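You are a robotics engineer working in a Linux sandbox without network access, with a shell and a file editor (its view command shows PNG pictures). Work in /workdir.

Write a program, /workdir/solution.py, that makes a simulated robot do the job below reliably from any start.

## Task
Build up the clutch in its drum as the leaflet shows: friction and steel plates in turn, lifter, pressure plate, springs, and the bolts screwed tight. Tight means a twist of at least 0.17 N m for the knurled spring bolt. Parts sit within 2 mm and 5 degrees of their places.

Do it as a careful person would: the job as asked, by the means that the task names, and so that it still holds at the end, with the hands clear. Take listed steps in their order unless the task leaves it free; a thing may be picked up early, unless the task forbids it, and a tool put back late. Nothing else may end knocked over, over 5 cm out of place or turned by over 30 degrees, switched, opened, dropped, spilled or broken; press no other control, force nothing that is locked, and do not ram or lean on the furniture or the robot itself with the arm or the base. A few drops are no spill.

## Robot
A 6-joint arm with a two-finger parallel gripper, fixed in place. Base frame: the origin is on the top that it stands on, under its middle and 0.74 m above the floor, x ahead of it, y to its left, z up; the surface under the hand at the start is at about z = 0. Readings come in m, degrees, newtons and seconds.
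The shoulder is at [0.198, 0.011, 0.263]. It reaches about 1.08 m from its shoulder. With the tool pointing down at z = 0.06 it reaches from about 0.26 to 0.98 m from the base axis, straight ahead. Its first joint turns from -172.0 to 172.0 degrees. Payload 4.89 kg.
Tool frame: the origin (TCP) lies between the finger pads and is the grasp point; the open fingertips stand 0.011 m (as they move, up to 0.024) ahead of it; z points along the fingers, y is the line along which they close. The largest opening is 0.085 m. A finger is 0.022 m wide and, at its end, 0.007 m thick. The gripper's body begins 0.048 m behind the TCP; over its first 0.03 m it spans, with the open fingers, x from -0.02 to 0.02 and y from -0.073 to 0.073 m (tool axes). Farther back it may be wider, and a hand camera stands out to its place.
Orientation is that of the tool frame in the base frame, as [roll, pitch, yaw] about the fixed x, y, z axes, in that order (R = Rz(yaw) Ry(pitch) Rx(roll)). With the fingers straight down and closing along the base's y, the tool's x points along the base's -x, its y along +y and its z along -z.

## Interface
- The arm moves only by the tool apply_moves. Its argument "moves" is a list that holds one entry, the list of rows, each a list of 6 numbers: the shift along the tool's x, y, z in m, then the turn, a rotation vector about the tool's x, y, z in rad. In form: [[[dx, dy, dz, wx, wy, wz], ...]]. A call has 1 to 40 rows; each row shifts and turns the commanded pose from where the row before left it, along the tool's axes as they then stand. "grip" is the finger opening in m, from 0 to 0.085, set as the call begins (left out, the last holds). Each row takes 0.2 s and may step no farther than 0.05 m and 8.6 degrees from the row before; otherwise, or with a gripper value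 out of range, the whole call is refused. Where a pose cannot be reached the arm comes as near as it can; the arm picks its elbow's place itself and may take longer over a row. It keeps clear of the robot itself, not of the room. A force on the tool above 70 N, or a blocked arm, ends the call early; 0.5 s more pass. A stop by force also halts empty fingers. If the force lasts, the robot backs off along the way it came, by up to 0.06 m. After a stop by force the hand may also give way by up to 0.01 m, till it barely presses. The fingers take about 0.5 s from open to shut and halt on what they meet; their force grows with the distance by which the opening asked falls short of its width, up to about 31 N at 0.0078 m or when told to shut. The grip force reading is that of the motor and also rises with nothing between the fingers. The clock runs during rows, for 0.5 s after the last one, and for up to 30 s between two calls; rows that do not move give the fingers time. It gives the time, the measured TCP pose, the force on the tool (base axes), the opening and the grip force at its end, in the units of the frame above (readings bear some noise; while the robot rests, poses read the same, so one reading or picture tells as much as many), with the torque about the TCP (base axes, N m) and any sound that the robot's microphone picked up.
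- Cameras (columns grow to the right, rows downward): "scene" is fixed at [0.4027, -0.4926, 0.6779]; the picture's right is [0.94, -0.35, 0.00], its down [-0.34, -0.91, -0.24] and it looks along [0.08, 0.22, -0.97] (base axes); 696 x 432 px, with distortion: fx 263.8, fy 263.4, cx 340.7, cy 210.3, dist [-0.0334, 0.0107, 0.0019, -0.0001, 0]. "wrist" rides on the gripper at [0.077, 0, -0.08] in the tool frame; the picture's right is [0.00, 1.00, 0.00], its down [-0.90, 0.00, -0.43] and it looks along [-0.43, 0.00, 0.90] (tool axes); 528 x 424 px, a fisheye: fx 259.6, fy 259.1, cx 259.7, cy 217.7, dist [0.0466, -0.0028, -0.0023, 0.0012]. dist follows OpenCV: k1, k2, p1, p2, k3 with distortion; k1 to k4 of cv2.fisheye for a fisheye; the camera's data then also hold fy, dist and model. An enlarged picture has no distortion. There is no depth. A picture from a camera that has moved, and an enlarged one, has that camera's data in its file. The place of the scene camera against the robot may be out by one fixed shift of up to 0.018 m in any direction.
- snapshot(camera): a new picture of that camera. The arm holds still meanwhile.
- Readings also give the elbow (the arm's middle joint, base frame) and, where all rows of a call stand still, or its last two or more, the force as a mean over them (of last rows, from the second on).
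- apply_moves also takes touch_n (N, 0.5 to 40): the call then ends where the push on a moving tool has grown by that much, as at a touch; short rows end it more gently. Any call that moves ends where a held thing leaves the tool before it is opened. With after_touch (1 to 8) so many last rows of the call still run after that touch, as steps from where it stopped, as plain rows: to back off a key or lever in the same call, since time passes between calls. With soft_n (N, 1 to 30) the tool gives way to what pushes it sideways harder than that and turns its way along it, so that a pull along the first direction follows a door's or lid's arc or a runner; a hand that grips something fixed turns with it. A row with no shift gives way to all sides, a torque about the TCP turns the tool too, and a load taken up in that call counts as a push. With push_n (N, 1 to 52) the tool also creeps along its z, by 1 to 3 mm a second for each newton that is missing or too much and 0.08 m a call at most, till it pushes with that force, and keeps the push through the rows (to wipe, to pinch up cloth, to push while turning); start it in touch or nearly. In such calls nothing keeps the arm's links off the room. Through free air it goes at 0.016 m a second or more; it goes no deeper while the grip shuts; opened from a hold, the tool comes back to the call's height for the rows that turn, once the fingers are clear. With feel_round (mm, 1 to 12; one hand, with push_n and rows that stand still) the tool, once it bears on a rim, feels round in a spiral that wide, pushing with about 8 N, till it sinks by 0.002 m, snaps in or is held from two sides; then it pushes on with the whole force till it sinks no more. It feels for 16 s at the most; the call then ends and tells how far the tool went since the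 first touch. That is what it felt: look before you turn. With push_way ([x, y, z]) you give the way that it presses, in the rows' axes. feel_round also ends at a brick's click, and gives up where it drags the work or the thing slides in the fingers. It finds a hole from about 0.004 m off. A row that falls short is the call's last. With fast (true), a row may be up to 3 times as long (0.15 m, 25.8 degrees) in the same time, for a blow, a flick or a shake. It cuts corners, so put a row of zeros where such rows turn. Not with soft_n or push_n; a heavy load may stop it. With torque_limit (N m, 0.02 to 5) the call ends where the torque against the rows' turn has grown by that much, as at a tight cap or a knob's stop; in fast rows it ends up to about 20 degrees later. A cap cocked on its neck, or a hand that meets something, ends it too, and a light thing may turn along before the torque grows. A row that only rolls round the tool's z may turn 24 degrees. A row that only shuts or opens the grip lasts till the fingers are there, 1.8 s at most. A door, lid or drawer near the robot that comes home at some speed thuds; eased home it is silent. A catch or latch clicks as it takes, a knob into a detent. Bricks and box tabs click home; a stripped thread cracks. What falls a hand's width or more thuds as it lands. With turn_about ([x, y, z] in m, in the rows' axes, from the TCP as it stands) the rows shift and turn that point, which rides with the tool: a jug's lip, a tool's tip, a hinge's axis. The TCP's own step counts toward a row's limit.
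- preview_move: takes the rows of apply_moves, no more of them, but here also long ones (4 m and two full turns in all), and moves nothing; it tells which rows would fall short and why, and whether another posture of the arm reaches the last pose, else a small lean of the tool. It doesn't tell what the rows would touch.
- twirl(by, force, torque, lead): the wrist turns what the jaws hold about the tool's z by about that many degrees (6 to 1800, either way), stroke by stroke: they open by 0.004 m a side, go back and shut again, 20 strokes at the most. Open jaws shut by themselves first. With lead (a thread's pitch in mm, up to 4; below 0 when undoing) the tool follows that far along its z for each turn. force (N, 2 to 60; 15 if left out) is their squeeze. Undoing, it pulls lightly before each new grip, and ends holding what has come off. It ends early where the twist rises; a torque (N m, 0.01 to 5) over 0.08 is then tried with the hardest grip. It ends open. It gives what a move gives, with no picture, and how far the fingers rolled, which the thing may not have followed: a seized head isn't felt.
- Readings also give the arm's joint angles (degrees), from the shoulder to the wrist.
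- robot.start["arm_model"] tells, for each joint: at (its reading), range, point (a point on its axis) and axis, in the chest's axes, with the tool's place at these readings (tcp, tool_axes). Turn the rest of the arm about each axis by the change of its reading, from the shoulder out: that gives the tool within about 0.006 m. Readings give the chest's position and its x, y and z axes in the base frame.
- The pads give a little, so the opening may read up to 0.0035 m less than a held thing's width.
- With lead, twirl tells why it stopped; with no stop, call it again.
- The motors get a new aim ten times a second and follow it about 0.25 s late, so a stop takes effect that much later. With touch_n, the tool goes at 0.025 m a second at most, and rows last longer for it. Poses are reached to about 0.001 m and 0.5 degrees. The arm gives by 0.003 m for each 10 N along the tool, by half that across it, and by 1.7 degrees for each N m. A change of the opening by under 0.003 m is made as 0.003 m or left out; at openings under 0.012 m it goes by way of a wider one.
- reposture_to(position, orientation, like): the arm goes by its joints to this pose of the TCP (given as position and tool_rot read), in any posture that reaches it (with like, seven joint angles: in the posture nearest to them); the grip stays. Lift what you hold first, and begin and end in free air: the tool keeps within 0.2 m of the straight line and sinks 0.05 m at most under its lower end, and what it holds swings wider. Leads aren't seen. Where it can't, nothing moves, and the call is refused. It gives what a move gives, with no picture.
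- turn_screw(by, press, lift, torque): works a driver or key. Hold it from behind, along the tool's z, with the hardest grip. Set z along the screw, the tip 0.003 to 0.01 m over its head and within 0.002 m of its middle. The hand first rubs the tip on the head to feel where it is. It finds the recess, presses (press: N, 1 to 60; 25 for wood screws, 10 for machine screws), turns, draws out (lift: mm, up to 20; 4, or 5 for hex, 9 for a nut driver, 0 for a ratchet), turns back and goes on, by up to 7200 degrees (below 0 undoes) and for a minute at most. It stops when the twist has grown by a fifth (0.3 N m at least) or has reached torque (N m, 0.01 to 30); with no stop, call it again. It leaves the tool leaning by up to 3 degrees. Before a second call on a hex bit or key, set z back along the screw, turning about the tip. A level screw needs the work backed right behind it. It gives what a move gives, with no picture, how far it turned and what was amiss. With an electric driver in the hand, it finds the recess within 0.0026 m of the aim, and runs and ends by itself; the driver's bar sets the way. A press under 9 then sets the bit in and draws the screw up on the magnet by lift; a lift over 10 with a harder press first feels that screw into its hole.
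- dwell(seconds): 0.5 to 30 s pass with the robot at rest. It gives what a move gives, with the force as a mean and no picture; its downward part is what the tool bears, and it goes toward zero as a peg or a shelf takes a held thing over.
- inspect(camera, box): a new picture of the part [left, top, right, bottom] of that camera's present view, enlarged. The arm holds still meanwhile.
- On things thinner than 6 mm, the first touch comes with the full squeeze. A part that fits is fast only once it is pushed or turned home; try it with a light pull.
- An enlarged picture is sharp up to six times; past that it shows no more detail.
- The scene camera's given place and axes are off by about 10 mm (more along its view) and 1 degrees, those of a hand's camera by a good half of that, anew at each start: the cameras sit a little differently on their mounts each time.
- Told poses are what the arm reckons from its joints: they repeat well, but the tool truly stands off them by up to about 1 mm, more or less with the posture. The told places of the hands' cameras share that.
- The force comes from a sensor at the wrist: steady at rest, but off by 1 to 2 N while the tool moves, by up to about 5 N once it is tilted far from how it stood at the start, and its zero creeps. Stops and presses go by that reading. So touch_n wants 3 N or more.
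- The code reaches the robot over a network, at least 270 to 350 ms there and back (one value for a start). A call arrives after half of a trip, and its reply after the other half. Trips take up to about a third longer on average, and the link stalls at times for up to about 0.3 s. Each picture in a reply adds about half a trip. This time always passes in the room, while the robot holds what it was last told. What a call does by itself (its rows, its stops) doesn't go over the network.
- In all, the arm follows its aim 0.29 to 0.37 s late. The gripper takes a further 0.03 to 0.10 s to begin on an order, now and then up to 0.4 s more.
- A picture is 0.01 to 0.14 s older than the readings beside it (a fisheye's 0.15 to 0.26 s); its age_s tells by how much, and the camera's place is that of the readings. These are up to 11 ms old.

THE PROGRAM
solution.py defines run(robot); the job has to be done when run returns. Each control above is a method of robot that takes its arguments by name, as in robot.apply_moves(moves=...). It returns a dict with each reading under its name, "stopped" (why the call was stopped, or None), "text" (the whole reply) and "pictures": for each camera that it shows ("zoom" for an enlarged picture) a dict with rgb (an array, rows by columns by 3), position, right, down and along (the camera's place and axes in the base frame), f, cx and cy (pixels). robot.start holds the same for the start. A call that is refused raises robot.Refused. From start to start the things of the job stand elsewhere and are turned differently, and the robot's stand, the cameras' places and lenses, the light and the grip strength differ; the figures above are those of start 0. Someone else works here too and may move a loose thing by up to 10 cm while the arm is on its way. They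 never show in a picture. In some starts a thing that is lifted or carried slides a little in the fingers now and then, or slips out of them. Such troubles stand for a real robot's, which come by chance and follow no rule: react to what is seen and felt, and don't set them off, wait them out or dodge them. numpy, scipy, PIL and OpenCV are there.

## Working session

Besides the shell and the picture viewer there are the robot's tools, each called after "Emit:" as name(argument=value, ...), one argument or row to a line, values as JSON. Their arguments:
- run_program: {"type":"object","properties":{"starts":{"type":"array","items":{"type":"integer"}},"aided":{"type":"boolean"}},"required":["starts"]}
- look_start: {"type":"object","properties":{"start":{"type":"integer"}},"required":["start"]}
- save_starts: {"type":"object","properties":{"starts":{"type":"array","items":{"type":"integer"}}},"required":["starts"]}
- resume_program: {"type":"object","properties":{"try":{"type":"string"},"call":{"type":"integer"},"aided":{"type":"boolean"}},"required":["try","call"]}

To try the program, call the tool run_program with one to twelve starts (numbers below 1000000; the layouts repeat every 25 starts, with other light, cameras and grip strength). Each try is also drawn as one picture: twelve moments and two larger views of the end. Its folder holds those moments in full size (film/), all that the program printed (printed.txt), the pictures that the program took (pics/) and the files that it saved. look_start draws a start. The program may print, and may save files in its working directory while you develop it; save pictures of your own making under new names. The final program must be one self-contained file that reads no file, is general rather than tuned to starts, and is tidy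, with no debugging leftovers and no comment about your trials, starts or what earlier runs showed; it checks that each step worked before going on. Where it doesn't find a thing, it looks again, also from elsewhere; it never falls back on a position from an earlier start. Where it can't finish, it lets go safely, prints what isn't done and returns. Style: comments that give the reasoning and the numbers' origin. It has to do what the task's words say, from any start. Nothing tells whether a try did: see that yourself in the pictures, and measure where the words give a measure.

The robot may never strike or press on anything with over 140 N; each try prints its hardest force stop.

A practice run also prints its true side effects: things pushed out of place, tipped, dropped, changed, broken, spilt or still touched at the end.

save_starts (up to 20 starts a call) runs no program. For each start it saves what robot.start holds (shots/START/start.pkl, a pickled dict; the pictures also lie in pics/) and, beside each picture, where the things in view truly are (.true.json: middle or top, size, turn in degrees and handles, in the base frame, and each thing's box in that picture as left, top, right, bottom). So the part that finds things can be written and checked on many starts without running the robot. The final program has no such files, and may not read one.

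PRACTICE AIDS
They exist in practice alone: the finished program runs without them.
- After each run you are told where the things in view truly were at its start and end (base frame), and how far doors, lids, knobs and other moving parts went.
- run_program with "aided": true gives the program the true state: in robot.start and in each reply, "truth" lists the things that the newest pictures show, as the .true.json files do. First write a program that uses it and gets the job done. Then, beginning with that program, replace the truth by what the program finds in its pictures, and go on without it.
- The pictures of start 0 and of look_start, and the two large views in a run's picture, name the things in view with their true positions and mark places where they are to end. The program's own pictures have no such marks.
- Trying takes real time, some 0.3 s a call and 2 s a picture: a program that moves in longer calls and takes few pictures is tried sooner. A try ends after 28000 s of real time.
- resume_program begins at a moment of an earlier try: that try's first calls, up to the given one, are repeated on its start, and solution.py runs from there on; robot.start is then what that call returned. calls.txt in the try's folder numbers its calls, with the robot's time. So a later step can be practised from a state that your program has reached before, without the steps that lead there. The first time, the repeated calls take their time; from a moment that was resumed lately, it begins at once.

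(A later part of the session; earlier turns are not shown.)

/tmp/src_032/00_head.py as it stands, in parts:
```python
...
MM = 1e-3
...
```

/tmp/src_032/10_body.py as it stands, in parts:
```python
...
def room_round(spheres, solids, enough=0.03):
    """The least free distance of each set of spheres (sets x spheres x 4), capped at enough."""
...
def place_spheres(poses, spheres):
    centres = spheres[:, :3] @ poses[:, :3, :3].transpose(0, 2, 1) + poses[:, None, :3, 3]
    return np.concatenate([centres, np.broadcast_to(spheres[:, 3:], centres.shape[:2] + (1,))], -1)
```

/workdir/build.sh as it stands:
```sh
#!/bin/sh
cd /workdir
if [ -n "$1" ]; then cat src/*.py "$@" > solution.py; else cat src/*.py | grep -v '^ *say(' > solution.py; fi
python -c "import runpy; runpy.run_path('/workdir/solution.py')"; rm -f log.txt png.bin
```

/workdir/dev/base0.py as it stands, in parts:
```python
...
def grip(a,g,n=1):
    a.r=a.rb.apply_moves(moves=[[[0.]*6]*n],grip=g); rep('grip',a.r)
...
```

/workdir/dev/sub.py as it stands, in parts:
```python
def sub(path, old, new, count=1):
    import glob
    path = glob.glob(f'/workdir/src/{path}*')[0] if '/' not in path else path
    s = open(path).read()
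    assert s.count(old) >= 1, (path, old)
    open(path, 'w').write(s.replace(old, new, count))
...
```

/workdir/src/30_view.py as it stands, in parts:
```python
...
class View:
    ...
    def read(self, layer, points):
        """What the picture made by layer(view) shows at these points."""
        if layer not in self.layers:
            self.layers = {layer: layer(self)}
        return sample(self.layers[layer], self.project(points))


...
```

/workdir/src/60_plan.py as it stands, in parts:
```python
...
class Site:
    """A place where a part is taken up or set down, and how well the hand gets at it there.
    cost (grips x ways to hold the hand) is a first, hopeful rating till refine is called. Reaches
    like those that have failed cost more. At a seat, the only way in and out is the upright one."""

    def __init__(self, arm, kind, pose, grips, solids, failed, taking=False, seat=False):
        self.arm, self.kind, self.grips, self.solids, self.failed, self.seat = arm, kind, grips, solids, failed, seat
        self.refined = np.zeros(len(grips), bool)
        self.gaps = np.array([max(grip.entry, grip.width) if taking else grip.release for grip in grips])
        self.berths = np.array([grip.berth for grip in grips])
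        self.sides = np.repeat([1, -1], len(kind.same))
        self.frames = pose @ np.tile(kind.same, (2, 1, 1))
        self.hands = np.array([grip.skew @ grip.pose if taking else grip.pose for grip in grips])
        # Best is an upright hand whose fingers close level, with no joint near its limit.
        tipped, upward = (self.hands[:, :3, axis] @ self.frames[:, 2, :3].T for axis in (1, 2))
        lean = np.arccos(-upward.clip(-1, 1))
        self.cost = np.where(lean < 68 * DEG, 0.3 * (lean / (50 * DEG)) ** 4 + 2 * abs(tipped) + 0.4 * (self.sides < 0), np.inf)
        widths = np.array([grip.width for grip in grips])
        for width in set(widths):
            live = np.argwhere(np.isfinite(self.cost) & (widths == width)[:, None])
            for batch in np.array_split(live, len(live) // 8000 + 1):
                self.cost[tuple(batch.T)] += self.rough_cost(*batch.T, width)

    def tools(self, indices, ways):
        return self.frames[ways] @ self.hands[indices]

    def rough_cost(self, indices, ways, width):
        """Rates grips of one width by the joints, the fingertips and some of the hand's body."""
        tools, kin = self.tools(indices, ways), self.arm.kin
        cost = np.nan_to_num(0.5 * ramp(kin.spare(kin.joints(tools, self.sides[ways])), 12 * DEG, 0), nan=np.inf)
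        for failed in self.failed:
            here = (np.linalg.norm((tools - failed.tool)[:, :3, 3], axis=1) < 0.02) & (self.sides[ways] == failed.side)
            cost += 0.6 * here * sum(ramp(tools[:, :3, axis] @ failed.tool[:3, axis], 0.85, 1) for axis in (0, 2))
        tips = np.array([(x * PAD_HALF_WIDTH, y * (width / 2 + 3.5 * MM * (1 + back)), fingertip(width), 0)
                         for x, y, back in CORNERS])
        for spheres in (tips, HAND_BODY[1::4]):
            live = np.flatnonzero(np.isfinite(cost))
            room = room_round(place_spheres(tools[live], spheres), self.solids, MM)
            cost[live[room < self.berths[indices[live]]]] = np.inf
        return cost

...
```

```bash
cd /workdir; cat dev/sub.py; cat src/70_bench.py
```

```text
def sub(path, old, new, count=1):
    import glob
    path = glob.glob(f'/workdir/src/{path}*')[0] if '/' not in path else path
    s = open(path).read()
    assert s.count(old) >= 1, (path, old)
    open(path, 'w').write(s.replace(old, new, count))
def cut(path, first, last, new):
    """replace from `first` up to (not including) `last` (None = end)"""
    import glob
    path = glob.glob(f'/workdir/src/{path}*')[0] if '/' not in path else path
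    s = open(path).read()
    a = s.index(first); b = len(s) if last is None else s.index(last, a + 1)
    open(path, 'w').write(s[:a] + new + s[b:])


# ----------------------------------------------------------------------------------- the bench

class Part:
    def __init__(self, kind, pose):
        self.kind, self.pose = kind, pose

    @property
    def centre(self):
        return self.pose[:3, 3]

    @property
    def solids(self):
        return self.kind.shape.at(self.pose)


def slanted(heading, slope):
    return (turn(z=heading) @ turn(y=slope))[:3, 2]


class Bench:
    """What is known of the bench: the drum, the fixtures and the parts, loose or fitted."""

    # A thing counts as found when the pictures show this share of its edges; other things that
    # happen to look like it reach about 0.4.
    FOUND = 0.55

    def __init__(self, arm, camera):
        self.arm, self.camera = arm, camera
        self.drum = self.leaflet = None
        self.fixtures = {}
        self.loose, self.fitted = [], []

    def fixed(self):
        solids = ROBOT_STAND + [BENCH_TOP]
        if self.leaflet is None:
            # Till the leaflet is found, anything round the robot may be as high as it is.
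            return solids + [tube(np.eye(4), 3000, 0, 270, bore=300)]
        solids += DRUM.at(self.drum) + [solid.moved(self.leaflet) for solid in LEAFLET.solids + BACKGROUND]
        return solids + [solid for fixture, pose in self.fixtures.items() for solid in fixture.at(pose)]

    def solids(self, but=None):
        return self.fixed() + [solid for part in self.loose + self.fitted if part is not but for solid in part.solids]

    def missing(self, kind):
        return kind.count - sum(part.kind is kind for part in self.loose + self.fitted)

    def survey(self):
        self.find_drum()
        views = list(self.sweep(self.cells()))
        for fixture in LOW_FIXTURES:
            share, pose = fixture.find(views, self.drum[:3, 3], self.fixed())
            if share > 0.35:
                self.fixtures[fixture] = pose
        self.gather(views)
        # A part that has not been found might lie on one that is about to be lifted.
        self.search(KINDS)

    def hover(self, point, roll, height=0.34):
        """Holds the hand upright over the point, with its last joint at this angle."""
        arm, pose = self.arm, shift(*point[:2], height) @ FINGERS_DOWN
        for side, half_turn in itertools.product((1, -1), spokes(2)):
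            q = np.c_[arm.kin.joints(pose @ half_turn, side)[:, :5], roll]
            goal = arm.kin.poses(q)
            if arm.room(goal, q, OPEN, self.fixed()) > 0.01 and arm.travel(goal[0], side, self.fixed(), OPEN):
                return True
        return False

    def turn_over(self, point, height):
        """Yields each time that the hand hovers over the point, turned another way."""
        for roll in np.sign(self.arm.q[5] or 1) * np.array([135, 45, -45, -135]) * DEG:
            if self.hover(point, roll, height):
                yield

    def drum_leads(self):
        """Places to look for the drum: from the scene camera, then from the hand's, held all round."""
        robot = self.arm.robot
        rows, columns = np.shape(robot.start["pictures"]["scene"]["rgb"])[:2]
        view = View(robot.inspect(camera="scene", box=[0, 0, columns - 1, rows - 1])["pictures"]["zoom"])
        yield from itertools.islice(drum_guesses(view), 1)
        for heading in (0, 45, 90, -45, -90):
            point = slanted(heading * DEG, 90 * DEG) * 0.55
            if self.hover(point, 0):
                guesses = drum_guesses(self.camera.shoot(point, 0.5))
                yield from (guess for guess in itertools.islice(guesses, 1) if guess[0] > 0.1)

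    def find_drum(self):
        """Finds the drum and the leaflet. Seeing the drum with the hand turned four ways, from two
        heights, and then from three sides also tells where the camera truly sits on its mount."""
        arm, camera = self.arm, self.camera
        arm.line(shift(z=max(0.34 - arm.pose[2, 3], 0)) @ arm.pose, 0.02)
        for _, guess in self.drum_leads():
            wide, high = [], []
            for _ in self.turn_over(guess[:3, 3], 0.34):
                wide.append(camera.shoot(guess[:3, 3], 0.5))
                view = camera.shoot(guess[:3, 3] + 0.03 * UP, 0.14)
                share, pose = sight_drum(view, guess)
                high += [(view, pose)] * int(share > self.FOUND)
            if len(high) > 1:
                break
        else:
            raise Trouble("the drum was not found")
        self.drum, camera.fix = calibrate([high])
        for view in wide:
            view.pose = view.told @ camera.fix
        self.find_leaflet(wide)
        middle = self.drum[:3, 3] + 0.075 * UP
        low = [pair for _ in self.turn_over(middle, 0.15) for pair in self.sighting()]
        sides = [self.sighting() for heading in compass(3)
                 if camera.go_see(middle, 0.2, self.fixed(), slanted(heading, 24 * DEG))]
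        self.drum, camera.fix = calibrate([high, low] + sides)

    def shoot_drum(self):
        return self.camera.shoot(self.drum[:3, 3] + 0.03 * UP, 0.12)

    def sighting(self):
        """A new view and the drum's pose in it, as a list that is empty if the drum does not show well."""
        view = self.shoot_drum()
        pose = fit(DRUM, self.drum, [view], 4 * MM, (5, 5, 5, 1, 1, 1))
        return [(view, pose)] * int(support(DRUM, pose, [view]) > self.FOUND)

    def drift(self, view, screens=()):
        """How the drum seems shifted in this picture: in each posture, the arm is off its told pose
        by a millimetre or so in another direction."""
        screens = [*screens, *(solid for part in self.fitted + self.loose for solid in part.solids)]
        pose = fit(DRUM, self.drum, [view], 2.5 * MM, (1.2, 1.2, 0.5, 0.1, 0.1, 0.3), screens)
        way = np.subtract(*(carry(at, BASKET_TOP * MM * UP)[:2] for at in (pose, self.drum)))
        say('    drift', (way / MM).round(1), round(support(DRUM, pose, [view], screens), 2))
        return shift(*way * (np.linalg.norm(way) < 3 * MM and support(DRUM, pose, [view], screens) > 0.65))

    def find_leaflet(self, views):
        """Seeks it in these pictures, and failing that in more from all round the drum."""
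        for aside in spokes(5, 200):
            share, pose = LEAFLET.find(views, self.drum[:3, 3], ROBOT_STAND + DRUM.at(self.drum))
            if share > self.FOUND:
                self.leaflet = pose
                return
            point = (self.drum @ aside)[:3, 3]
            if self.hover(point, 0):
                views = views + [self.camera.shoot(point, 0.5)]
        raise Trouble("the leaflet was not found, so the arm cannot keep clear of it")

    def cells(self):
        """Points 20 mm apart over the work area: 1.2 by 0.6 m before the leaflet, as far as the arm reaches."""
        local = level_grid(15 * MM * UP, 0.58, 0.02).reshape(-1, 3)
        cells = carry(self.leaflet, local[(local[:, 1] > -0.59) & (local[:, 1] < 0.07)])
        return cells[(np.linalg.norm((cells - self.arm.kin.foot)[:, :2], axis=1) < 1.1) & (clearance(cells, self.fixed()) > 0)]

    def sweep(self, cells, wish=UP, distance=0.34):
        """Yields pictures that between them show these points, each aimed where most is unseen."""
        unseen, targets = cells, cells[::7]
        while len(targets):
            gain = (np.linalg.norm(targets[:, None] - unseen, axis=-1) < distance / 2).sum(1)
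            if gain.max() < 8:
                return
            target = targets[gain.argmax()]
            targets = targets[np.linalg.norm(targets - target, axis=1) > distance / 3]
            if self.camera.go_see(target, distance, self.solids(), wish):
                view = self.camera.shoot(target, 0.55 * distance)
                unseen = unseen[~view.shows(unseen, self.fixed()) | (np.linalg.norm(unseen - target, axis=1) > distance)]
                yield view

    def hints(self, kind, views):
        """Points where a part of this kind may lie, likeliest first."""
        known = self.loose + self.fitted
        screens = self.fixed() + [ROBOT_COLUMN] + [solid for part in known if part.kind is PRESSURE for solid in part.solids]
        found, dark, plates = [], [], [part.solids[0] for part in known if not part.kind.small]
        if kind is LIFTER:
            # It is as dark as the mats, the stand's sockets and the shadows of the small parts.
            mats = [fixture.at(pose)[0] for fixture, pose in self.fixtures.items() if fixture.ribs]
            dark = mats + [socket.moved(pose) for fixture, pose in self.fixtures.items() for socket in fixture.barrels[:4]]
            dark += [tube(shift(*part.centre), 18, -12, -8) for part in known if part.kind.small]
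            postures = [np.eye(4)] + [spoke @ turn(y=tilt_of(kind.rests[1])) for spoke in spokes(12)]
            # A plain outline scores about 0.25, a plain patch 0.9.
            found = [(3.7 * score, point) for view in views for score, point in outlines(kind.shape, postures, view, mats)]
        found += [hint for view in views for hint in spots(kind.shape, view, screens, dark, plates)]
        cells = self.cells()
        return [point for _, point in sorted(found, key=lambda hint: -hint[0])
                if np.linalg.norm((cells - point)[:, :2], axis=1).min() < 0.08]

    def gather(self, views):
        """Looks closely at the likely places in these pictures till no part is missing."""
        for kinds in ([FRICTION], [STEEL], [PRESSURE], [SPRING, BOLT], [LIFTER]):
            tried, misses = [], 0
            for point in self.hints(kinds[0], views) if sum(map(self.missing, kinds)) else ():
                if not sum(map(self.missing, kinds)) or misses > 6:
                    break
                known = [part.centre for part in self.loose if part.kind.small == kinds[0].small]
                if all(np.linalg.norm((point - other)[:2]) > kinds[0].size for other in tried + known):
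                    tried.append(point)
                    misses += self.examine([kind for kind in kinds if self.missing(kind)], point) is None

    def examine(self, kinds, point):
        """Looks at a point from two sides. A new part of one of these kinds there is noted and returned."""
        small = kinds[0].small
        for _ in range(2):
            views = []
            for _ in range(2):
                if not self.camera.go_see(point, 0.18 if small else 0.22, self.solids(), UP, [view.eye - point for view in views]):
                    return None
                views.append(self.camera.shoot(point, 0.045 if small else 0.095))
            places, pitch = [], (0.8 if small else 1.1) * MM
            screens = DRUM.at(self.drum)[1:] + [solid for part in self.fitted for solid in part.solids]
            for kind in kinds:
                first = locate(kind.shape, kind.postures, views, point, 0.02, pitch, screens, [BENCH_TOP])
                again = locate(kind.shape, kind.postures, views, first[1][:3, 3], 0.012, pitch, screens, [BENCH_TOP])
                places += [(*first, kind), (*again, kind)]
            share, pose, kind = max(places, key=lambda place: place[0])
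            off = np.linalg.norm(pose[:3, 3] - point)
            if not (0.015 < off < 0.06 and share > 0.3):
                break
            point = pose[:3, 3]
        known = (any(part.kind.small == small and apart(part.pose, pose)[0] < 9 * MM for part in self.loose)
                 or any(part.kind is kind and apart(part.pose, pose)[0] < 4 * MM for part in self.fitted))
        # The lifter has so few edges that a plate's rim or a socket can show 0.6 of them.
        if share < (0.68 if kind is LIFTER else self.FOUND) or known or (small and clearance(pose[:3, 3], self.fixed()) < MM):
            return None
        self.loose.append(Part(kind, self.at_rest(kind, pose)))
        return self.loose[-1]

    def at_rest(self, kind, pose):
        """A fitted pose is up to 4 degrees off; it is made exact where the part plainly lies on a
        flat top: a mat's ribs, the stand or the drum's base, a mat, or the bench."""
        pose = along(pose[:3, 3], pose[:3, 2]) if kind.small else pose
        feet = pose[None, :3, 3] if kind.small or kind is PRESSURE else carry(pose, circle(55, 0)[:, :3])
        for top, rest in itertools.product(np.array([14, 8, 6, 0]) * MM, kind.rests):
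            flat = shift(*pose[:2, 3], top) @ turn(z=yaw_of(pose)) @ rest
            far, turned = apart(flat, pose)
            if far < 2 * MM and turned < (5 if kind.small else 3.5) * DEG:
                if clearance(feet * [1, 1, 0] + (top - MM) * UP, self.fixed()).min() < 0:
                    return shift(z=(pose[2, 3] - flat[2, 3]) / 3) @ flat
        return pose

    def confirm(self, part):
        """Whether the part still lies where it was seen."""
        shape, others = part.kind.shape, self.solids(part)
        view = self.camera.shoot(part.centre, part.kind.size + 0.02)
        sight = along(view.eye, unit(part.centre - view.eye))
        pose = fit(shape, part.pose, [view], 4 * MM, (4, 4, 0.25, 2, 2, 6), others, sight)
        far, turned = apart(pose, part.pose)
        say('    confirm', round(support(shape, pose, [view], others), 2), round(far / MM, 1), round(turned / DEG, 1))
        return support(shape, pose, [view], others) > 0.42 and far < 2.2 * MM and turned < 7 * DEG

    def in_drum(self, part):
        return beside(part.pose, self.drum) < 0.065 and part.centre[2] > 0.037

    def look_in(self):
        """Pictures of the drum's inside, from two sides."""
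        middle, views = self.drum[:3, 3] + 0.065 * UP, []
        for _ in range(2):
            if not self.camera.go_see(middle + 0.02 * UP, 0.17, self.solids(), UP, [view.eye - middle for view in views]):
                raise Trouble("the camera does not get a look into the drum")
            views.append(self.camera.shoot(middle, 0.078))
            views[-1].pose = inverse(self.drift(views[-1])) @ views[-1].pose
        return views

    def sits(self, part, views):
        """Whether the pictures show the part in the seat where it is supposed to be."""
        shape, others = SPRING_END if part.kind is SPRING else part.kind.shape, self.solids(part)
        pose = fit(shape, part.pose, views, 3 * MM, (3, 3, 3, 4, 4, 4), others)
        share = support(shape, pose, views, others)
        say('    sits', part.kind.name, round(share, 2), P(inverse(part.pose) @ pose), truth_err(part.kind, part.pose))
        # Half of a spring's end may be lost in glare, while an empty cup shows nothing like it.
        return share > (0.3 if part.kind is SPRING else 0.5) and part.kind.agrees(pose, part.pose)

    def review(self):
        """Looks at the top part on the drum's axis and on each post; returns those not in their places."""
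        views = self.look_in()
        return [part for index, part in enumerate(self.fitted)
                if all(beside(part.pose, other.pose) > 0.015 for other in self.fitted[index + 1:] + self.loose)
                and not self.sits(part, views)]

    def blocker(self, part):
        """A loose part that lies on this one, or leans or stands so close that lifting would upset it."""
        for other in self.loose:
            if other.kind.small > part.kind.small or other.centre[2] > part.centre[2] + (0.008 if part.kind.small else MM):
                points = carry(other.pose, other.kind.spheres[:, :3])[:, None] - np.arange(0, 0.03, 0.002)[:, None] * UP
                if clearance(points, part.solids).min() < 2 * MM:
                    return other
        return None

    def parking(self, part):
        """Yields, for free places well within reach, the poses in which the part could be laid there."""
        kind = part.kind
        others = [solid for solid in self.solids(part) if solid is not BENCH_TOP]
        if kind in (FRICTION, STEEL):
            places = [pose @ shift(x, y * MM, 14 * MM) for mat, pose in self.fixtures.items()
                      for y in np.reshape(mat.ribs, (-1, 2)).mean(1)
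                      for x in np.linspace(-1, 1, 11) * (mat.edges[:, 0].max() - 0.07)]
            taken = np.vstack([carry(other.pose, other.kind.spheres[:, :3]) for other in self.loose if other is not part]
                              + [self.drum[:3, 3]])
            room = np.array([np.linalg.norm((taken - place[:3, 3])[:, :2], axis=1).min() - kind.size for place in places])
            cramped, headings = np.where(room > 4 * MM, ramp(room, 0.012, 0), np.inf), spokes(48)[:6]
        else:
            # Near the drum the bench top is sure to go on.
            places = [shift(*cell[:2]) for cell in self.cells()
                      if np.linalg.norm(carry(inverse(self.drum), cell) / [0.24, 0.4, 1]) < 1]
            room = clearance([place[:3, 3] + 5 * MM * UP for place in places], others, kind.size + 0.09)
            cramped = np.where(room > kind.size + 0.02, -6 * room, np.inf)
            headings = spokes(8 if kind.small else 1)
        cost = cramped + [abs(beside(place, shift(*self.arm.kin.foot)) - 0.55) + 0.2 * beside(place, part.pose) for place in places]
        while np.isfinite(cost).any():
            best = places[cost.argmin()]
            yield [best @ heading @ rest for rest in kind.rests for heading in headings]
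            cost[[beside(place, best) < 0.08 for place in places]] = np.inf

    def find_again(self, kind, point):
        """Looks for a part that is no longer where it was: there first, then round about."""
        if self.examine([kind], point) is None:
            cells = self.cells()
            self.gather(list(self.sweep(cells[np.linalg.norm(cells - point, axis=1) < 0.17])))

    def search(self, kinds):
        """Looks for missing parts of these kinds everywhere: from above, and from three sides."""
        for wish in [UP] + [slanted(heading, 30 * DEG) for heading in compass(3)]:
            if any(map(self.missing, kinds)):
                views = list(self.sweep(self.cells(), wish, 0.3))
                mouth = self.drum[:3, 3] + (BASKET_TOP + 6) * MM * UP
                if self.camera.go_see(mouth, 0.22, self.solids(), wish):
                    views.append(self.camera.shoot(mouth, 0.09))
                self.gather(views)
```

```bash
cd /workdir; cat src/50_things.py
```

```text
# ---------------------------------------------------------------------------------- the things

POSTS = spokes(3, 30)
POST_TOP, SHAFT_TOP, BASKET_TOP = 63.4, 51.5, 72.0


def drum_shape():
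    """Base, gear, basket of eight two-faced fingers, hub, nut, hollow shaft and three posts."""
    solids = ([box(np.eye(4), (-85, 85), (-85, 85), (0, 8)), tube(np.eye(4), 75, 17, 30),
               tube(np.eye(4), 68, 8, 37), tube(np.eye(4), 47, 37, 57.4, bore=42.7),
               tube(np.eye(4), 13, 37, 44), tube(np.eye(4), 9.3, 37, SHAFT_TOP, bore=5)]
              + [tube(post, 5, 37, POST_TOP) for post in POSTS]
              + [tube(corner, 7.5, 8, 13) for corner in spokes(4, 104.6, 45 * DEG)]
              + [box(face, (64.3, 68.2), (-9.2, 9.2), (30, BASKET_TOP - 0.5))
                 for first in (-14.5, 14.5) for face in spokes(8, first=first * DEG)])
    finger = [polyline([(68.1, 10.3, BASKET_TOP), (63.9, 26.5, BASKET_TOP), (55.4, 40.9, BASKET_TOP)], 4),
              polyline([(65.2, 9.5, BASKET_TOP), (61.1, 25.3, BASKET_TOP), (52.8, 39.4, BASKET_TOP)], 4)]
    nut = [corner[:3, 3] / MM + 44 * UP for corner in spokes(6, 15.2)]
    return Shape(solids, [rectangle(85, 85, 8, 4), copies(np.vstack(finger), spokes(8)),
                          polyline(nut, 2.5, closed=True), circle(9.3, SHAFT_TOP), circle(42.7, 57.4, 8),
                          copies(circle(2.95, POST_TOP, 1.2), POSTS)])


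def friction_shape():
    """A ring with 24 linings and 8 tabs. Its frame, like the steel plate's, lies in its middle."""
    tab = polyline([(62, -6.5, 1.5), (68.5, -6.5, 1.5), (68.5, 6.5, 1.5), (62, 6.5, 1.5)])
    groove = np.vstack([polyline([(50, y, 1.75), (61, y, 1.75)], 3) for y in (-1, 1)])
    return Shape([tube(np.eye(4), 62, -1.75, 1.5, bore=49)]
                 + [box(spoke, (61, 68.5), (-6.5, 6.5), (-1.5, 1.5)) for spoke in spokes(8)],
                 [circle(49, 1.5, 4), circle(62.2, 1.5, 4), copies(np.vstack([tab, groove]), spokes(8))],
                 paint=(brownness, 50, 61))


def steel_shape():
    """A ring with 8 teeth inside."""
    tooth = polyline([(48.2, -5.2, 1), (45.5, -5.2, 1), (45.5, 5.2, 1), (48.2, 5.2, 1)], 1)
    bore = circle(48.5, 1, 4)
    between_teeth = abs(wrap(np.arctan2(bore[:, 1], bore[:, 0]), 45 * DEG)) > 7 * DEG
    return Shape([tube(np.eye(4), 62, -1, 1, bore=48.5)]
                 + [box(spoke, (45.5, 49), (-5.2, 5.2), (-1, 1)) for spoke in spokes(8)],
                 [circle(62, 1, 4), bore[between_teeth], copies(tooth, spokes(8))], paint=(paleness, 50, 61))


def pressure_shape():
    """A disc that stands on three cups, with three ribs and a boss that holds a white bearing.
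    Its frame lies in the disc's upper face, with a cup on its x."""
    body = [tube(np.eye(4), 61, -6.8, -0.4), tube(np.eye(4), 12.3, 0, 15)]
    rib = np.vstack([polyline([(20, y, 6.5), (44, y, 1.5)], 4) for y in (-1.2, 1.2)])
    return Shape(body + [tube(cup, 11, -17, -6) for cup in POSTS],
                 [circle(61.2, -0.4, 4), circle(61, -6.8, 4), circle(6.4, 16, 1.2), circle(11.1, 16.2, 1.5),
                  copies(circle(9.8, 0, 1.5), POSTS), copies(rib, spokes(3, first=np.pi))],
                 paint=(redness, 42, 58))


def turned_shape(profile, **looks):
    """A round part, from its profile: (radius, height) of each rim, from the bottom up."""
    steps = [(a, b) for a, b in zip(profile, profile[1:]) if a[1] < b[1]]
    solids = [tube(np.eye(4), min(a[0], b[0]), a[1], b[1]) for a, b in steps]
    barrels = [solid for solid, (a, b) in zip(solids, steps) if a[0] == b[0]]
    return Shape(solids, [circle(*rim, 1.6) for rim in profile], barrels, **looks)


DRUM = drum_shape()
FRICTION_SHAPE, STEEL_SHAPE, PRESSURE_SHAPE = friction_shape(), steel_shape(), pressure_shape()
LIFTER_SHAPE = turned_shape([(3, -12.7), (4, -11.5), (4, -1.8), (10.4, -1.8), (10.4, 1.8), (5.9, 2.1), (5.9, 13.3),
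                             (5, 14.4)], paint=(darkness, 0, 6))
SPRING_SHAPE = turned_shape([(8.25, -15), (8.25, 15)], paint=(yellowness, 0, 8), tone=yellowness, ribbed=(-16, 16))
# Of a spring in its cup, only the flat end shows well.
SPRING_END = Shape([], [circle(8.4, 15, 1.2), circle(5.6, 15, 1.2)], tone=yellow_tone)
BOLT_SHAPE = turned_shape([(2, -27), (2.85, -25.7), (2.85, -6), (11.4, -6), (12, -5.4), (12, 4.8), (10.8, 6),
                           (3.6, 6)], paint=(yellowness, 0, 8), tone=brass_tone, ribbed=(-5.5, 5))


def any_way(most=180):
    """Postures with the z axis all round, 15 degrees apart, up to that far from upright."""
    return [turn(z=heading) @ turn(y=tilt * DEG) for tilt in range(0, most + 1, 15)
            for heading in compass(max(1, round(24 * np.sin(tilt * DEG))))]


def sight_drum(view, guess):
    """The drum's pose from one picture alone, with its support. The drum is tall, so its look
    changes with the place: the search is repeated from where it led."""
    pose = guess
    for half in (0.04, 0.012, 0.006):
        postures = [turn(z=yaw_of(pose) + angle * DEG) for angle in range(-9, 10, 3)]
        pose = max((next(slider(DRUM, view, pose[:3, 3] + lift * half * UP, half, 1.5 * MM)(postures), (0, pose))
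                    for lift in (-0.3, 0, 0.3)), key=lambda place: place[0])[1]
    # Base and basket look the same after a quarter turn; the posts do not.
    poses = [fit(DRUM, pose @ quarter, [view], 4 * MM, (5, 5, 10, 1, 1, 3)) for quarter in spokes(4)]
    return max(((support(DRUM, pose, [view]), pose) for pose in poses), key=lambda place: place[0])


def calibrate(rounds):
    """From pairs of a view and the drum's pose in it: the one drum pose, and the camera's offset
    from its told place on the mount, that explain them all. Within a round of such pairs only the
    last joint has turned, so the arm is off its told pose by the same shift throughout."""
    marks = DRUM.edges[::12, :3]
    first = level(rounds[0][0][1])

    def unpack(x):
        return shift(*x[:3] * MM) @ first @ turn(z=x[3] * DEG), shift(*x[4:7] * MM) @ turn(*x[7:10] * DEG)

    def misses(x):
        drum, fix = unpack(x)
        seen = [view.project(carry(drum, marks) + off * MM, view.told @ fix) - view.project(carry(pose, marks))
                for pairs, off in zip(rounds, x[10:].reshape(-1, 3)) for view, pose in pairs]
        # The drum stands on the bench; the mount is stated to be off by some 6 mm and 0.6 degrees.
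        return np.r_[np.ravel(seen), drum[2, 3] / (0.2 * MM), x[4:7] / 6, x[7:10] / 0.6, x[10:] / 0.3]

    return unpack(least_squares(misses, np.zeros(10 + 3 * len(rounds)), loss="soft_l1", f_scale=2.0).x)


class Fixture(Shape):
    """A thing that stays where it is. marks(x, y) tells, for offsets in mm, which regions of the
    bench should show a colour (True) and which should not (False) where it stands."""

    def __init__(self, name, solids, edges, marks, barrels=(), ribs=()):
        super().__init__(solids, edges, barrels)
        self.name, self.marks, self.ribs = name, marks, ribs

    def find(self, views, centre, solids):
        """Its best pose in pictures that each show some of the bench, as (support, pose)."""
        grid = level_grid(centre + 10 * MM * UP, 0.72, 4 * MM)
        # A place is read mostly from the picture that saw it from nearest by.
        weights = [view.shows(grid, solids) / np.linalg.norm(grid - view.eye, axis=-1) ** 12 for view in views]
        maps = {}

        def stencils(x, y):
            for region, colour, wanted in self.marks(x, y):
                if colour not in maps:
                    total = sum(weight * view.read(colour, grid) for weight, view in zip(weights, views))
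                    maps[colour] = [np.float32((share + 0.15) / (sum(weights) + 1))
                                    for share in (sum(weights) - total, total)]
                yield region, maps[colour][wanted]

        half = np.linalg.norm(self.edges[:, :2], axis=1).max() + 0.04
        poses = [fit(self, pose @ quarter, views, 10 * MM, (15, 15, 0.2, 0.1, 0.1, 4), solids)
                 for _, pose in itertools.islice(stencil_places(grid, stencils, half, compass(90)), 2)
                 for quarter in spokes(4)[:2 if self.ribs else 1]]
        return max(((support(self, pose, views, solids, MM), level(pose)) for pose in poses),
                   key=lambda place: place[0])


def leaflet_fixture():
    """A sheet 420 mm wide that leans back by 28 degrees; its frame lies in the middle of its foot,
    with y to the back."""
    sheet = shift(z=2 * MM) @ turn(x=62 * DEG)
    solids = [box(sheet, (-210, 210), (0, 302), (-150, 3))]
    edges = copies(polyline([(-210, 120, 3), (-210, 0, 3), (210, 0, 3), (210, 120, 3)], 8), [sheet])

    def marks(x, y):
        return [((abs(x) < 205) & (y > 2) & (y < 14), paleness, True),
                ((abs(x) < 205) & (y > 2) & (y < 90), woodness, False),
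                ((abs(x) < 205) & (y > -25) & (y < -5), woodness, True),
                ((abs(x) > 222) & (abs(x) < 260) & (y > -10) & (y < 14), paleness, False)]

    return Fixture("leaflet", solids, [edges], marks)


def stand_fixture():
    """A wooden board with four black sockets and three steel pegs."""
    sockets = [shift(x * MM, -25 * MM) for x in (-90, -30, 30, 90)]
    pegs = [shift(x * MM, 28 * MM) for x in (-60, 0, 60)]
    barrels = [tube(socket, 8.4, 8, 30) for socket in sockets] + [tube(peg, 3.6, 8, 16) for peg in pegs]
    edges = [rectangle(120, 50, 8, 8), copies(circle(8.4, 30), sockets), copies(circle(3.6, 16), pegs)]

    def marks(x, y):
        socket, peg = (np.min([np.hypot(x - at[0, 3] / MM, y - at[1, 3] / MM) for at in row], 0)
                       for row in (sockets, pegs))
        return [(socket < 7, darkness, True), (peg < 4, woodness, False), (peg < 4, darkness, False),
                ((peg > 8) & (peg < 20), woodness, True), ((socket > 18) & (socket < 30), woodness, True),
                ((socket > 18) & (socket < 30), darkness, False)]

    return Fixture("stand", [box(np.eye(4), (-120, 120), (-50, 50), (0, 8))] + barrels, edges, marks, barrels)


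def mat_fixture(length, width, ribs):
    """A dark mat (half sizes) with pairs of ribs along its x, on which the plates lie."""
    solids = ([box(np.eye(4), (-length, length), (-width, width), (0, 6))]
              + [box(np.eye(4), (3 - length, length - 3), (y - 2.5, y + 2.5), (6, 14)) for y in ribs])
    edges = [rectangle(length, width, 6, 8), copies(rectangle(length - 3, 2.5, 14, 12), [shift(y=y * MM) for y in ribs])]

    def marks(x, y):
        beyond = np.maximum(abs(x) - length, abs(y) - width)
        sides = [side & (beyond > 4) & (beyond < 20) for side in (x > length, x < -length, y > width, y < -width)]
        return ([((beyond > -14) & (beyond < -2), darkness, True), (beyond < 0, darkness, True)]
                + [(side, woodness, True) for side in sides])

    return Fixture("mat", solids, edges, marks, ribs=ribs)


LEAFLET, STAND = leaflet_fixture(), stand_fixture()
LOW_FIXTURES = [mat_fixture(166.5, 161.5, (-115, -53, 53, 115)), mat_fixture(81.5, 77.5, (-31, 31)), STAND]
# In the leaflet's frame: the back strip of the bench, where cans stand, and the wall.
BACKGROUND = [box(np.eye(4), (-3000, 3000), (80, 200), (0, 230)), box(np.eye(4), (-3000, 3000), (160, 900), (0, 2000))]
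```

```bash
cd /workdir; export OMP_NUM_THREADS=1; python - <<'E'
exec(open('dev/sub.py').read())
sub('60',"room = room_round(place_spheres(tools[live], spheres), self.solids, MM)","room = room_round(place_spheres(tools[live], spheres), self.solids, 5 * MM)")
E
./build.sh dev/log.py; head -c 1500 dev/data.py; echo; (timeout 550 python dev/mock.py runs/031_start62 runs/032_start63 runs/032_start56 runs/032_start72 2>&1 | uniq > /tmp/m1.txt &  timeout 550 python dev/mock.py runs/032_start85 runs/032_start54 runs/032_start73 runs/032_start74 2>&1 | uniq > /tmp/m2.txt; wait); cat /tmp/m1.txt /tmp/m2.txt | cut -c1-700
```

```text
exec(open('/workdir/dev/ld.py').read())
STARTS=[0,3,5,8,10,12,13,15,16,18,22,23]
def load(s):
    p=s if isinstance(s,str) else f'/workdir/runs/{"023" if s==4 else "024"}_start{s}/L.pkl'
    L=pickle.load(open(p,'rb'))
    for e in (L['L'] if isinstance(L,dict) else L):
        r=e['pic']['rgb']
        if isinstance(r,tuple): r=np.fromfile(p.replace('L.pkl','png.bin'),np.uint8,r[1],offset=r[0])
        e['pic']['rgb']=cv2.imdecode(r,1)
    return L
def mont(ims,n,out,W=None,labels=None):
    ims=[np.clip(i,0,255).astype(np.uint8) for i in ims]
    ims=[np.dstack([i]*3) if i.ndim==2 else i for i in ims]
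    if W: ims=[cv2.resize(i,(W,int(i.shape[0]*W/i.shape[1])),interpolation=cv2.INTER_AREA if W<i.shape[1] else cv2.INTER_CUBIC) for i in ims]
    h=max(i.shape[0] for i in ims); w=max(i.shape[1] for i in ims)
    o=np.zeros((h*((len(ims)+n-1)//n),w*n,3),np.uint8)
    for k,i in enumerate(ims):
        i=np.ascontiguousarray(i)
        if labels: cv2.putText(i,str(labels[k]),(3,12),0,0.42,(0,255,255),1)
        o[k//n*h:k//n*h+i.shape[0],k%n*w:k%n*w+i.shape[1]]=i
    cv2.imwrite(out,o[...,::-1])
def truths(L):
    T={}
    for e in L:
        for t in e['truth'] or []: T[(t['name'],round(t['centre'][0],2),round(t['centre'][1],2))]=t
    return list(T.values())
def V(e,fix=np.eye(4)):
    v=View(e['pic'],fix,hand_blocks(e['tool'],e['gap'])); v.target=v.hit([264,264],0.01); return v
def draw(shape,pose,v,im=None,k=1,others=(),reach=0.8e-3):
    im=cv2.resize(v.rgb,None,fx=k,fy=k,
Setback: no way to take hold of a steel plate.
runs/031_start62 undone 15 t 73 flips 0 cpu 6 MB 114 low[1, 1, 1, 1]
Setback: no way to take hold of a steel plate.
runs/032_start63 undone 15 t 84 flips 1 cpu 6 MB 114 low[-1, -1, -1, -1]
Setback: no way to take hold of a steel plate.
runs/032_start56 undone 15 t 77 flips 0 cpu 6 MB 114 low[1, 1, 1, 1]
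Setback: no way to take hold of a steel plate.
runs/032_start72 undone 15 t 79 flips 0 cpu 6 MB 114 low[1, 1, 1, 1]
Setback: no way to take hold of a steel plate.
runs/032_start85 undone 15 t 73 flips 0 cpu 6 MB 115 low[1, 1, 1, 1]
Setback: no way to take hold of a steel plate.
runs/032_start54 undone 15 t 72 flips 0 cpu 6 MB 115 low[1, 1, 1, 1]
Setback: no way to take hold of a steel plate.
runs/032_start73 undone 15 t 69 flips 0 cpu 5 MB 115 low[1, 1, 1, 1]
Setback: no way to take hold of a steel plate.
runs/032_start74 undone 15 t 77 flips 0 cpu 6 MB 116 low[1, 1, 1, 1]
```

```bash
cd /workdir; export OMP_NUM_THREADS=1; python - <<'E'
exec(open('dev/sub.py').read())
sub('60',"self.berths = np.array([grip.berth for grip in grips])","self.berths = np.array([min(grip.berth, 0.8 * MM) if seat else grip.berth for grip in grips])")
sub('60',"like those that have failed cost more. At a seat, the only way in and out is the upright one.","like those that have failed cost more. At a seat there is no room to spare, and the only way in\n    and out is the upright one.")
E
./build.sh dev/log.py; (timeout 550 python dev/mock.py runs/031_start62 runs/032_start63 runs/032_start56 runs/032_start72 2>&1 | uniq > /tmp/m1.txt &  timeout 550 python dev/mock.py runs/032_start85 runs/032_start54 runs/032_start73 runs/032_start74 2>&1 | uniq > /tmp/m2.txt; wait); cat /tmp/m1.txt /tmp/m2.txt | cut -c1-700
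```

```text
runs/031_start62 undone 0 t 1344 flips 2 cpu 18 MB 132 low[1, 1, 1, 1]
runs/032_start63 undone 0 t 1554 flips 9 cpu 77 MB 154 low[-1, -1, -1, -1] | *lif(368 -116 19 t0) 1.0 w12 10/10 | *spr(170 44 8 t90) 4.4 w16 30/30 | *bol(233 -19 20 t90) 2.0 w24 10/10
runs/032_start56 undone 0 t 1422 flips 2 cpu 28 MB 154 low[1, 1, 1, 1] | *ste(216 124 15 t0) 2.8 w13 6/6 | *lif(813 -179 18 t90) 2.2 w8 10/10 | lif(354 -255 10 t110) 2.6 w21 60/50
runs/032_start72 undone 0 t 1467 flips 4 cpu 60 MB 154 low[1, 1, 1, 1] | *ste(217 -62 15 t0) 2.9 w13 6/6 | *bol(422 -465 12 t90) 0.6 w24 10/10
runs/032_start85 undone 0 t 1428 flips 2 cpu 38 MB 141 low[1, 1, 1, 1] | *ste(237 -60 15 t0) 2.8 w13 6/6 | *lif(487 -653 30 t0) 1.0 w12 20/20
runs/032_start54 undone 0 t 1400 flips 4 cpu 21 MB 141 low[1, 1, 1, 1] | *ste(230 85 15 t0) 2.8 w13 6/6 | spr(661 -320 16 t90) 2.6 w16 30/60
runs/032_start73 undone 0 t 1509 flips 0 cpu 41 MB 141 low[1, 1, 1, 1] | *ste(954 -243 15 t0) 1.6 w13 0/0 | *ste(920 -407 15 t0) 1.7 w13 6/6 | *lif(350 -514 10 t110) 1.7 w21 0/0 | lif(628 -90 10 t110) 2.7 w21 60/50 | *bol(286 -41 12 t90) 1.0 w24 40/40 | *bol(498 -243 21 t90) 1.8 w24 10/10
runs/032_start74 undone 0 t 1395 flips 0 cpu 32 MB 154 low[1, 1, 1, 1] | *ste(277 898 15 t0) 1.7 w13 6/6 | *spr(174 394 8 t90) 0.6 w16 10/10
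```

```bash
cd /workdir; rm -rf /tmp/src_033; cp -r src /tmp/src_033; df -h /workdir | tail -1; du -sh runs; cat dev/log.py
```

```text
/dev/vda        252G  7.3G   74G   9% /
4.8G	runs


# ---- practice-only logging
import pickle, time, traceback
np.set_printoptions(suppress=True, linewidth=200, legacy='1.25')
LOG, TR, LAST = [], [], {}
LF, PF = open('log.txt', 'w'), open('png.bin', 'wb')
def say(*a):
    print(round(LAST.get('t', 0)), f"c{LAST.get('n', 0)} p{len(LOG) - 1}", *a, file=LF, flush=True)
_print = print
def print(*a, **k):
    _print(*a, **k)
    if 'file' not in k: say('PRINT', *a)
def P(T):
    return None if T is None else f"({T[0,3]/MM:.1f} {T[1,3]/MM:.1f} {T[2,3]/MM:.1f} y{yaw_of(T)/DEG:.0f} t{tilt_of(T)/DEG:.0f})"
def show(v):
    if isinstance(v, np.ndarray): return P(v) if v.shape == (4, 4) else str((v / MM).round(1)) if v.shape == (3,) else f'arr{v.shape}'
    if isinstance(v, Part): return v.kind.name + P(v.pose) + truth_err(v.kind, v.pose)
    if isinstance(v, Kind): return v.name
    if isinstance(v, Move): return f"Move({v.cost:.1f} w{v.grip.width/MM:.0f} g{v.grip.cost:.1f} {show(v.pick)} {show(v.place)})"
    if isinstance(v, Reach): return f"<{v.cost:.1f} lean{180-tilt_of(v.tool)/DEG:.0f} cam{v.tool[2,0]:+.1f} s{v.side} way{v.way[2]:.1f}>"
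    if isinstance(v, (list, tuple)): return '[' + ','.join(map(show, v[:4])) + ']' if len(v) < 6 else f'[{len(v)}]'
    if isinstance(v, (float, np.floating)): return f'{v:.4g}'
    if isinstance(v, (bool, np.bool_, int, str, type(None))): return str(v)
    return type(v).__name__
def truth_err(kind, pose):
    key = {'spring': 'clutch spring'}.get(kind.name, kind.name)
    c = carry(pose, [0, 0, {'bolt': -0.0105, 'lifter': 0.001}.get(kind.name, 0)])
    T = [t for t in TR if key in t['name']]
    if not T: return ''
    t = min(T, key=lambda t: np.linalg.norm(t['centre'] - c))
    return f"{{err {((c - t['centre']) / MM).round(1)} y{t['yaw']:.0f} t{t['tilt']}}}"
def trace(cls, *names, before=False):
    for name in names:
        if not hasattr(cls, name): continue
        def make(f, name):
            def g(self, *a, **k):
                if before: say('>', name, *map(show, a))
                try: r = f(self, *a, **k)
                except Exception as e:
                    say('!', name, type(e).__name__, str(e)[:150], '' if isinstance(e, Trouble) else traceback.format_exc()); raise
                if not before or r is not None: say(' ', name, *([] if before else map(show, a)), '->', show(r))
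                return r
            return g
        setattr(cls, name, make(getattr(cls, name), name))
class Spy:
    def __init__(self, robot): self.r = robot; self.start = robot.start; self.Refused = robot.Refused
    def __getattr__(self, name):
        def call(**k):
            r = getattr(self.r, name)(**k); LAST['n'] = LAST.get('n', 0) + 1
            if 't' in r: LAST['t'] = r['t']
            if LAST.get('t', 0) > LAST.get('cap', 4200): raise SystemExit('time cap')
            if name == 'inspect':
                TR[:] = r.get('truth') or []
                p = dict(r['pictures']['zoom']); png = cv2.imencode('.png', np.asarray(p['rgb'], np.uint8))[1]; p['rgb'] = (PF.tell(), len(png)); PF.write(png.tobytes()); PF.flush()
                if len(LOG) % 20 == 19: dump()
                a = LAST['arm']; LOG.append(dict(pic=p, tool=a.pose.copy(), gap=a.gap, truth=list(TR), q=a.q, n=LAST['n']))
            elif name != 'apply_moves' or r['stopped'] or 'touch_n' in k or len(k['moves'][0]) < 6 and 'grip' in k or 'out of reach' in r['text']:
                say('   .', name, {a: b for a, b in k.items() if a in ('grip', 'by')} or '', (np.array(r['position']) / MM).round(1), 'F', r['contact_force'], 'Tz', r['ft_torque'][2], 'gap', round(r['finger_gap'] / MM, 1), (r['stopped'] or '')[:50], [x for x in r if 'out of reach' in x] or '')
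            return r
        return call
_shoot, _arm_init, _bench_init = Camera.shoot, Arm.__init__, Bench.__init__
def shoot(self, target, radius):
    v = _shoot(self, target, radius); b = LAST['bench']
    LOG[-1].update(target=np.array(target), radius=radius, fix=self.fix, by=[f.name for f in traceback.extract_stack() if f.name not in ('g',)][-4:-1], parts=[(p.kind.name, p.pose, p in b.fitted) for p in b.loose + b.fitted])
    return v
def arm_init(self, robot): _arm_init(self, robot); LAST['arm'] = self
def bench_init(self, *a): _bench_init(self, *a); LAST['bench'] = self
Camera.shoot, Arm.__init__, Bench.__init__ = shoot, arm_init, bench_init
trace(Bench, 'examine')
trace(Bench, 'find_drum', 'gather', 'find_again', 'search', before=True)
if 'Job' in globals():
    trace(Job, 'take', 'put', 'tighten', 'set_down', 'back_down', 'stand_clear', 'coax', before=True)
    trace(Job, 'plan', 'twist')
    _run = run
else:
    def _run(robot):
        arm = Arm(robot); Bench(arm, Camera(arm)).survey()
_insert = Job.insert
def insert(self, reach, seat):
    # injection for testing coax: only where INJECT lists this drum place
    if seat.kind is STEEL and seat.tries <= 2 and seat is self.seats[1] and any(np.linalg.norm(seat.pose[:2, 3] - xy) < 0.005 for xy in INJECT):
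        reach = reach._replace(tool=shift(0.001) @ reach.tool @ turn(z=14 * DEG)); say('INJECT')
    return _insert(self, reach, seat)
Job.insert = insert
INJECT = []
def run(robot):
    t0 = time.process_time()
    try: _run(Spy(robot))
    except BaseException: traceback.print_exc(); traceback.print_exc(file=LF)
    b = LAST['bench']
    print('calls', LAST['n'], 'pics', len(LOG), 't', LAST['t'], 'cpu', round(time.process_time() - t0), 'missing', [k.name for k in KINDS if b.missing(k)], 'fixtures', len(b.fixtures), 'MB', __import__('resource').getrusage(0).ru_maxrss // 1000)
    dump()
def dump():
    b = LAST['bench']
    pickle.dump(dict(L=LOG, drum=b.drum, leaflet=b.leaflet, fixtures={LOW_FIXTURES.index(f): p for f, p in b.fixtures.items()}, fix=b.camera.fix, parts=[(p.kind.name, p.pose, p in b.fitted) for p in b.loose + b.fitted]), open('L.pkl', 'wb'))
```

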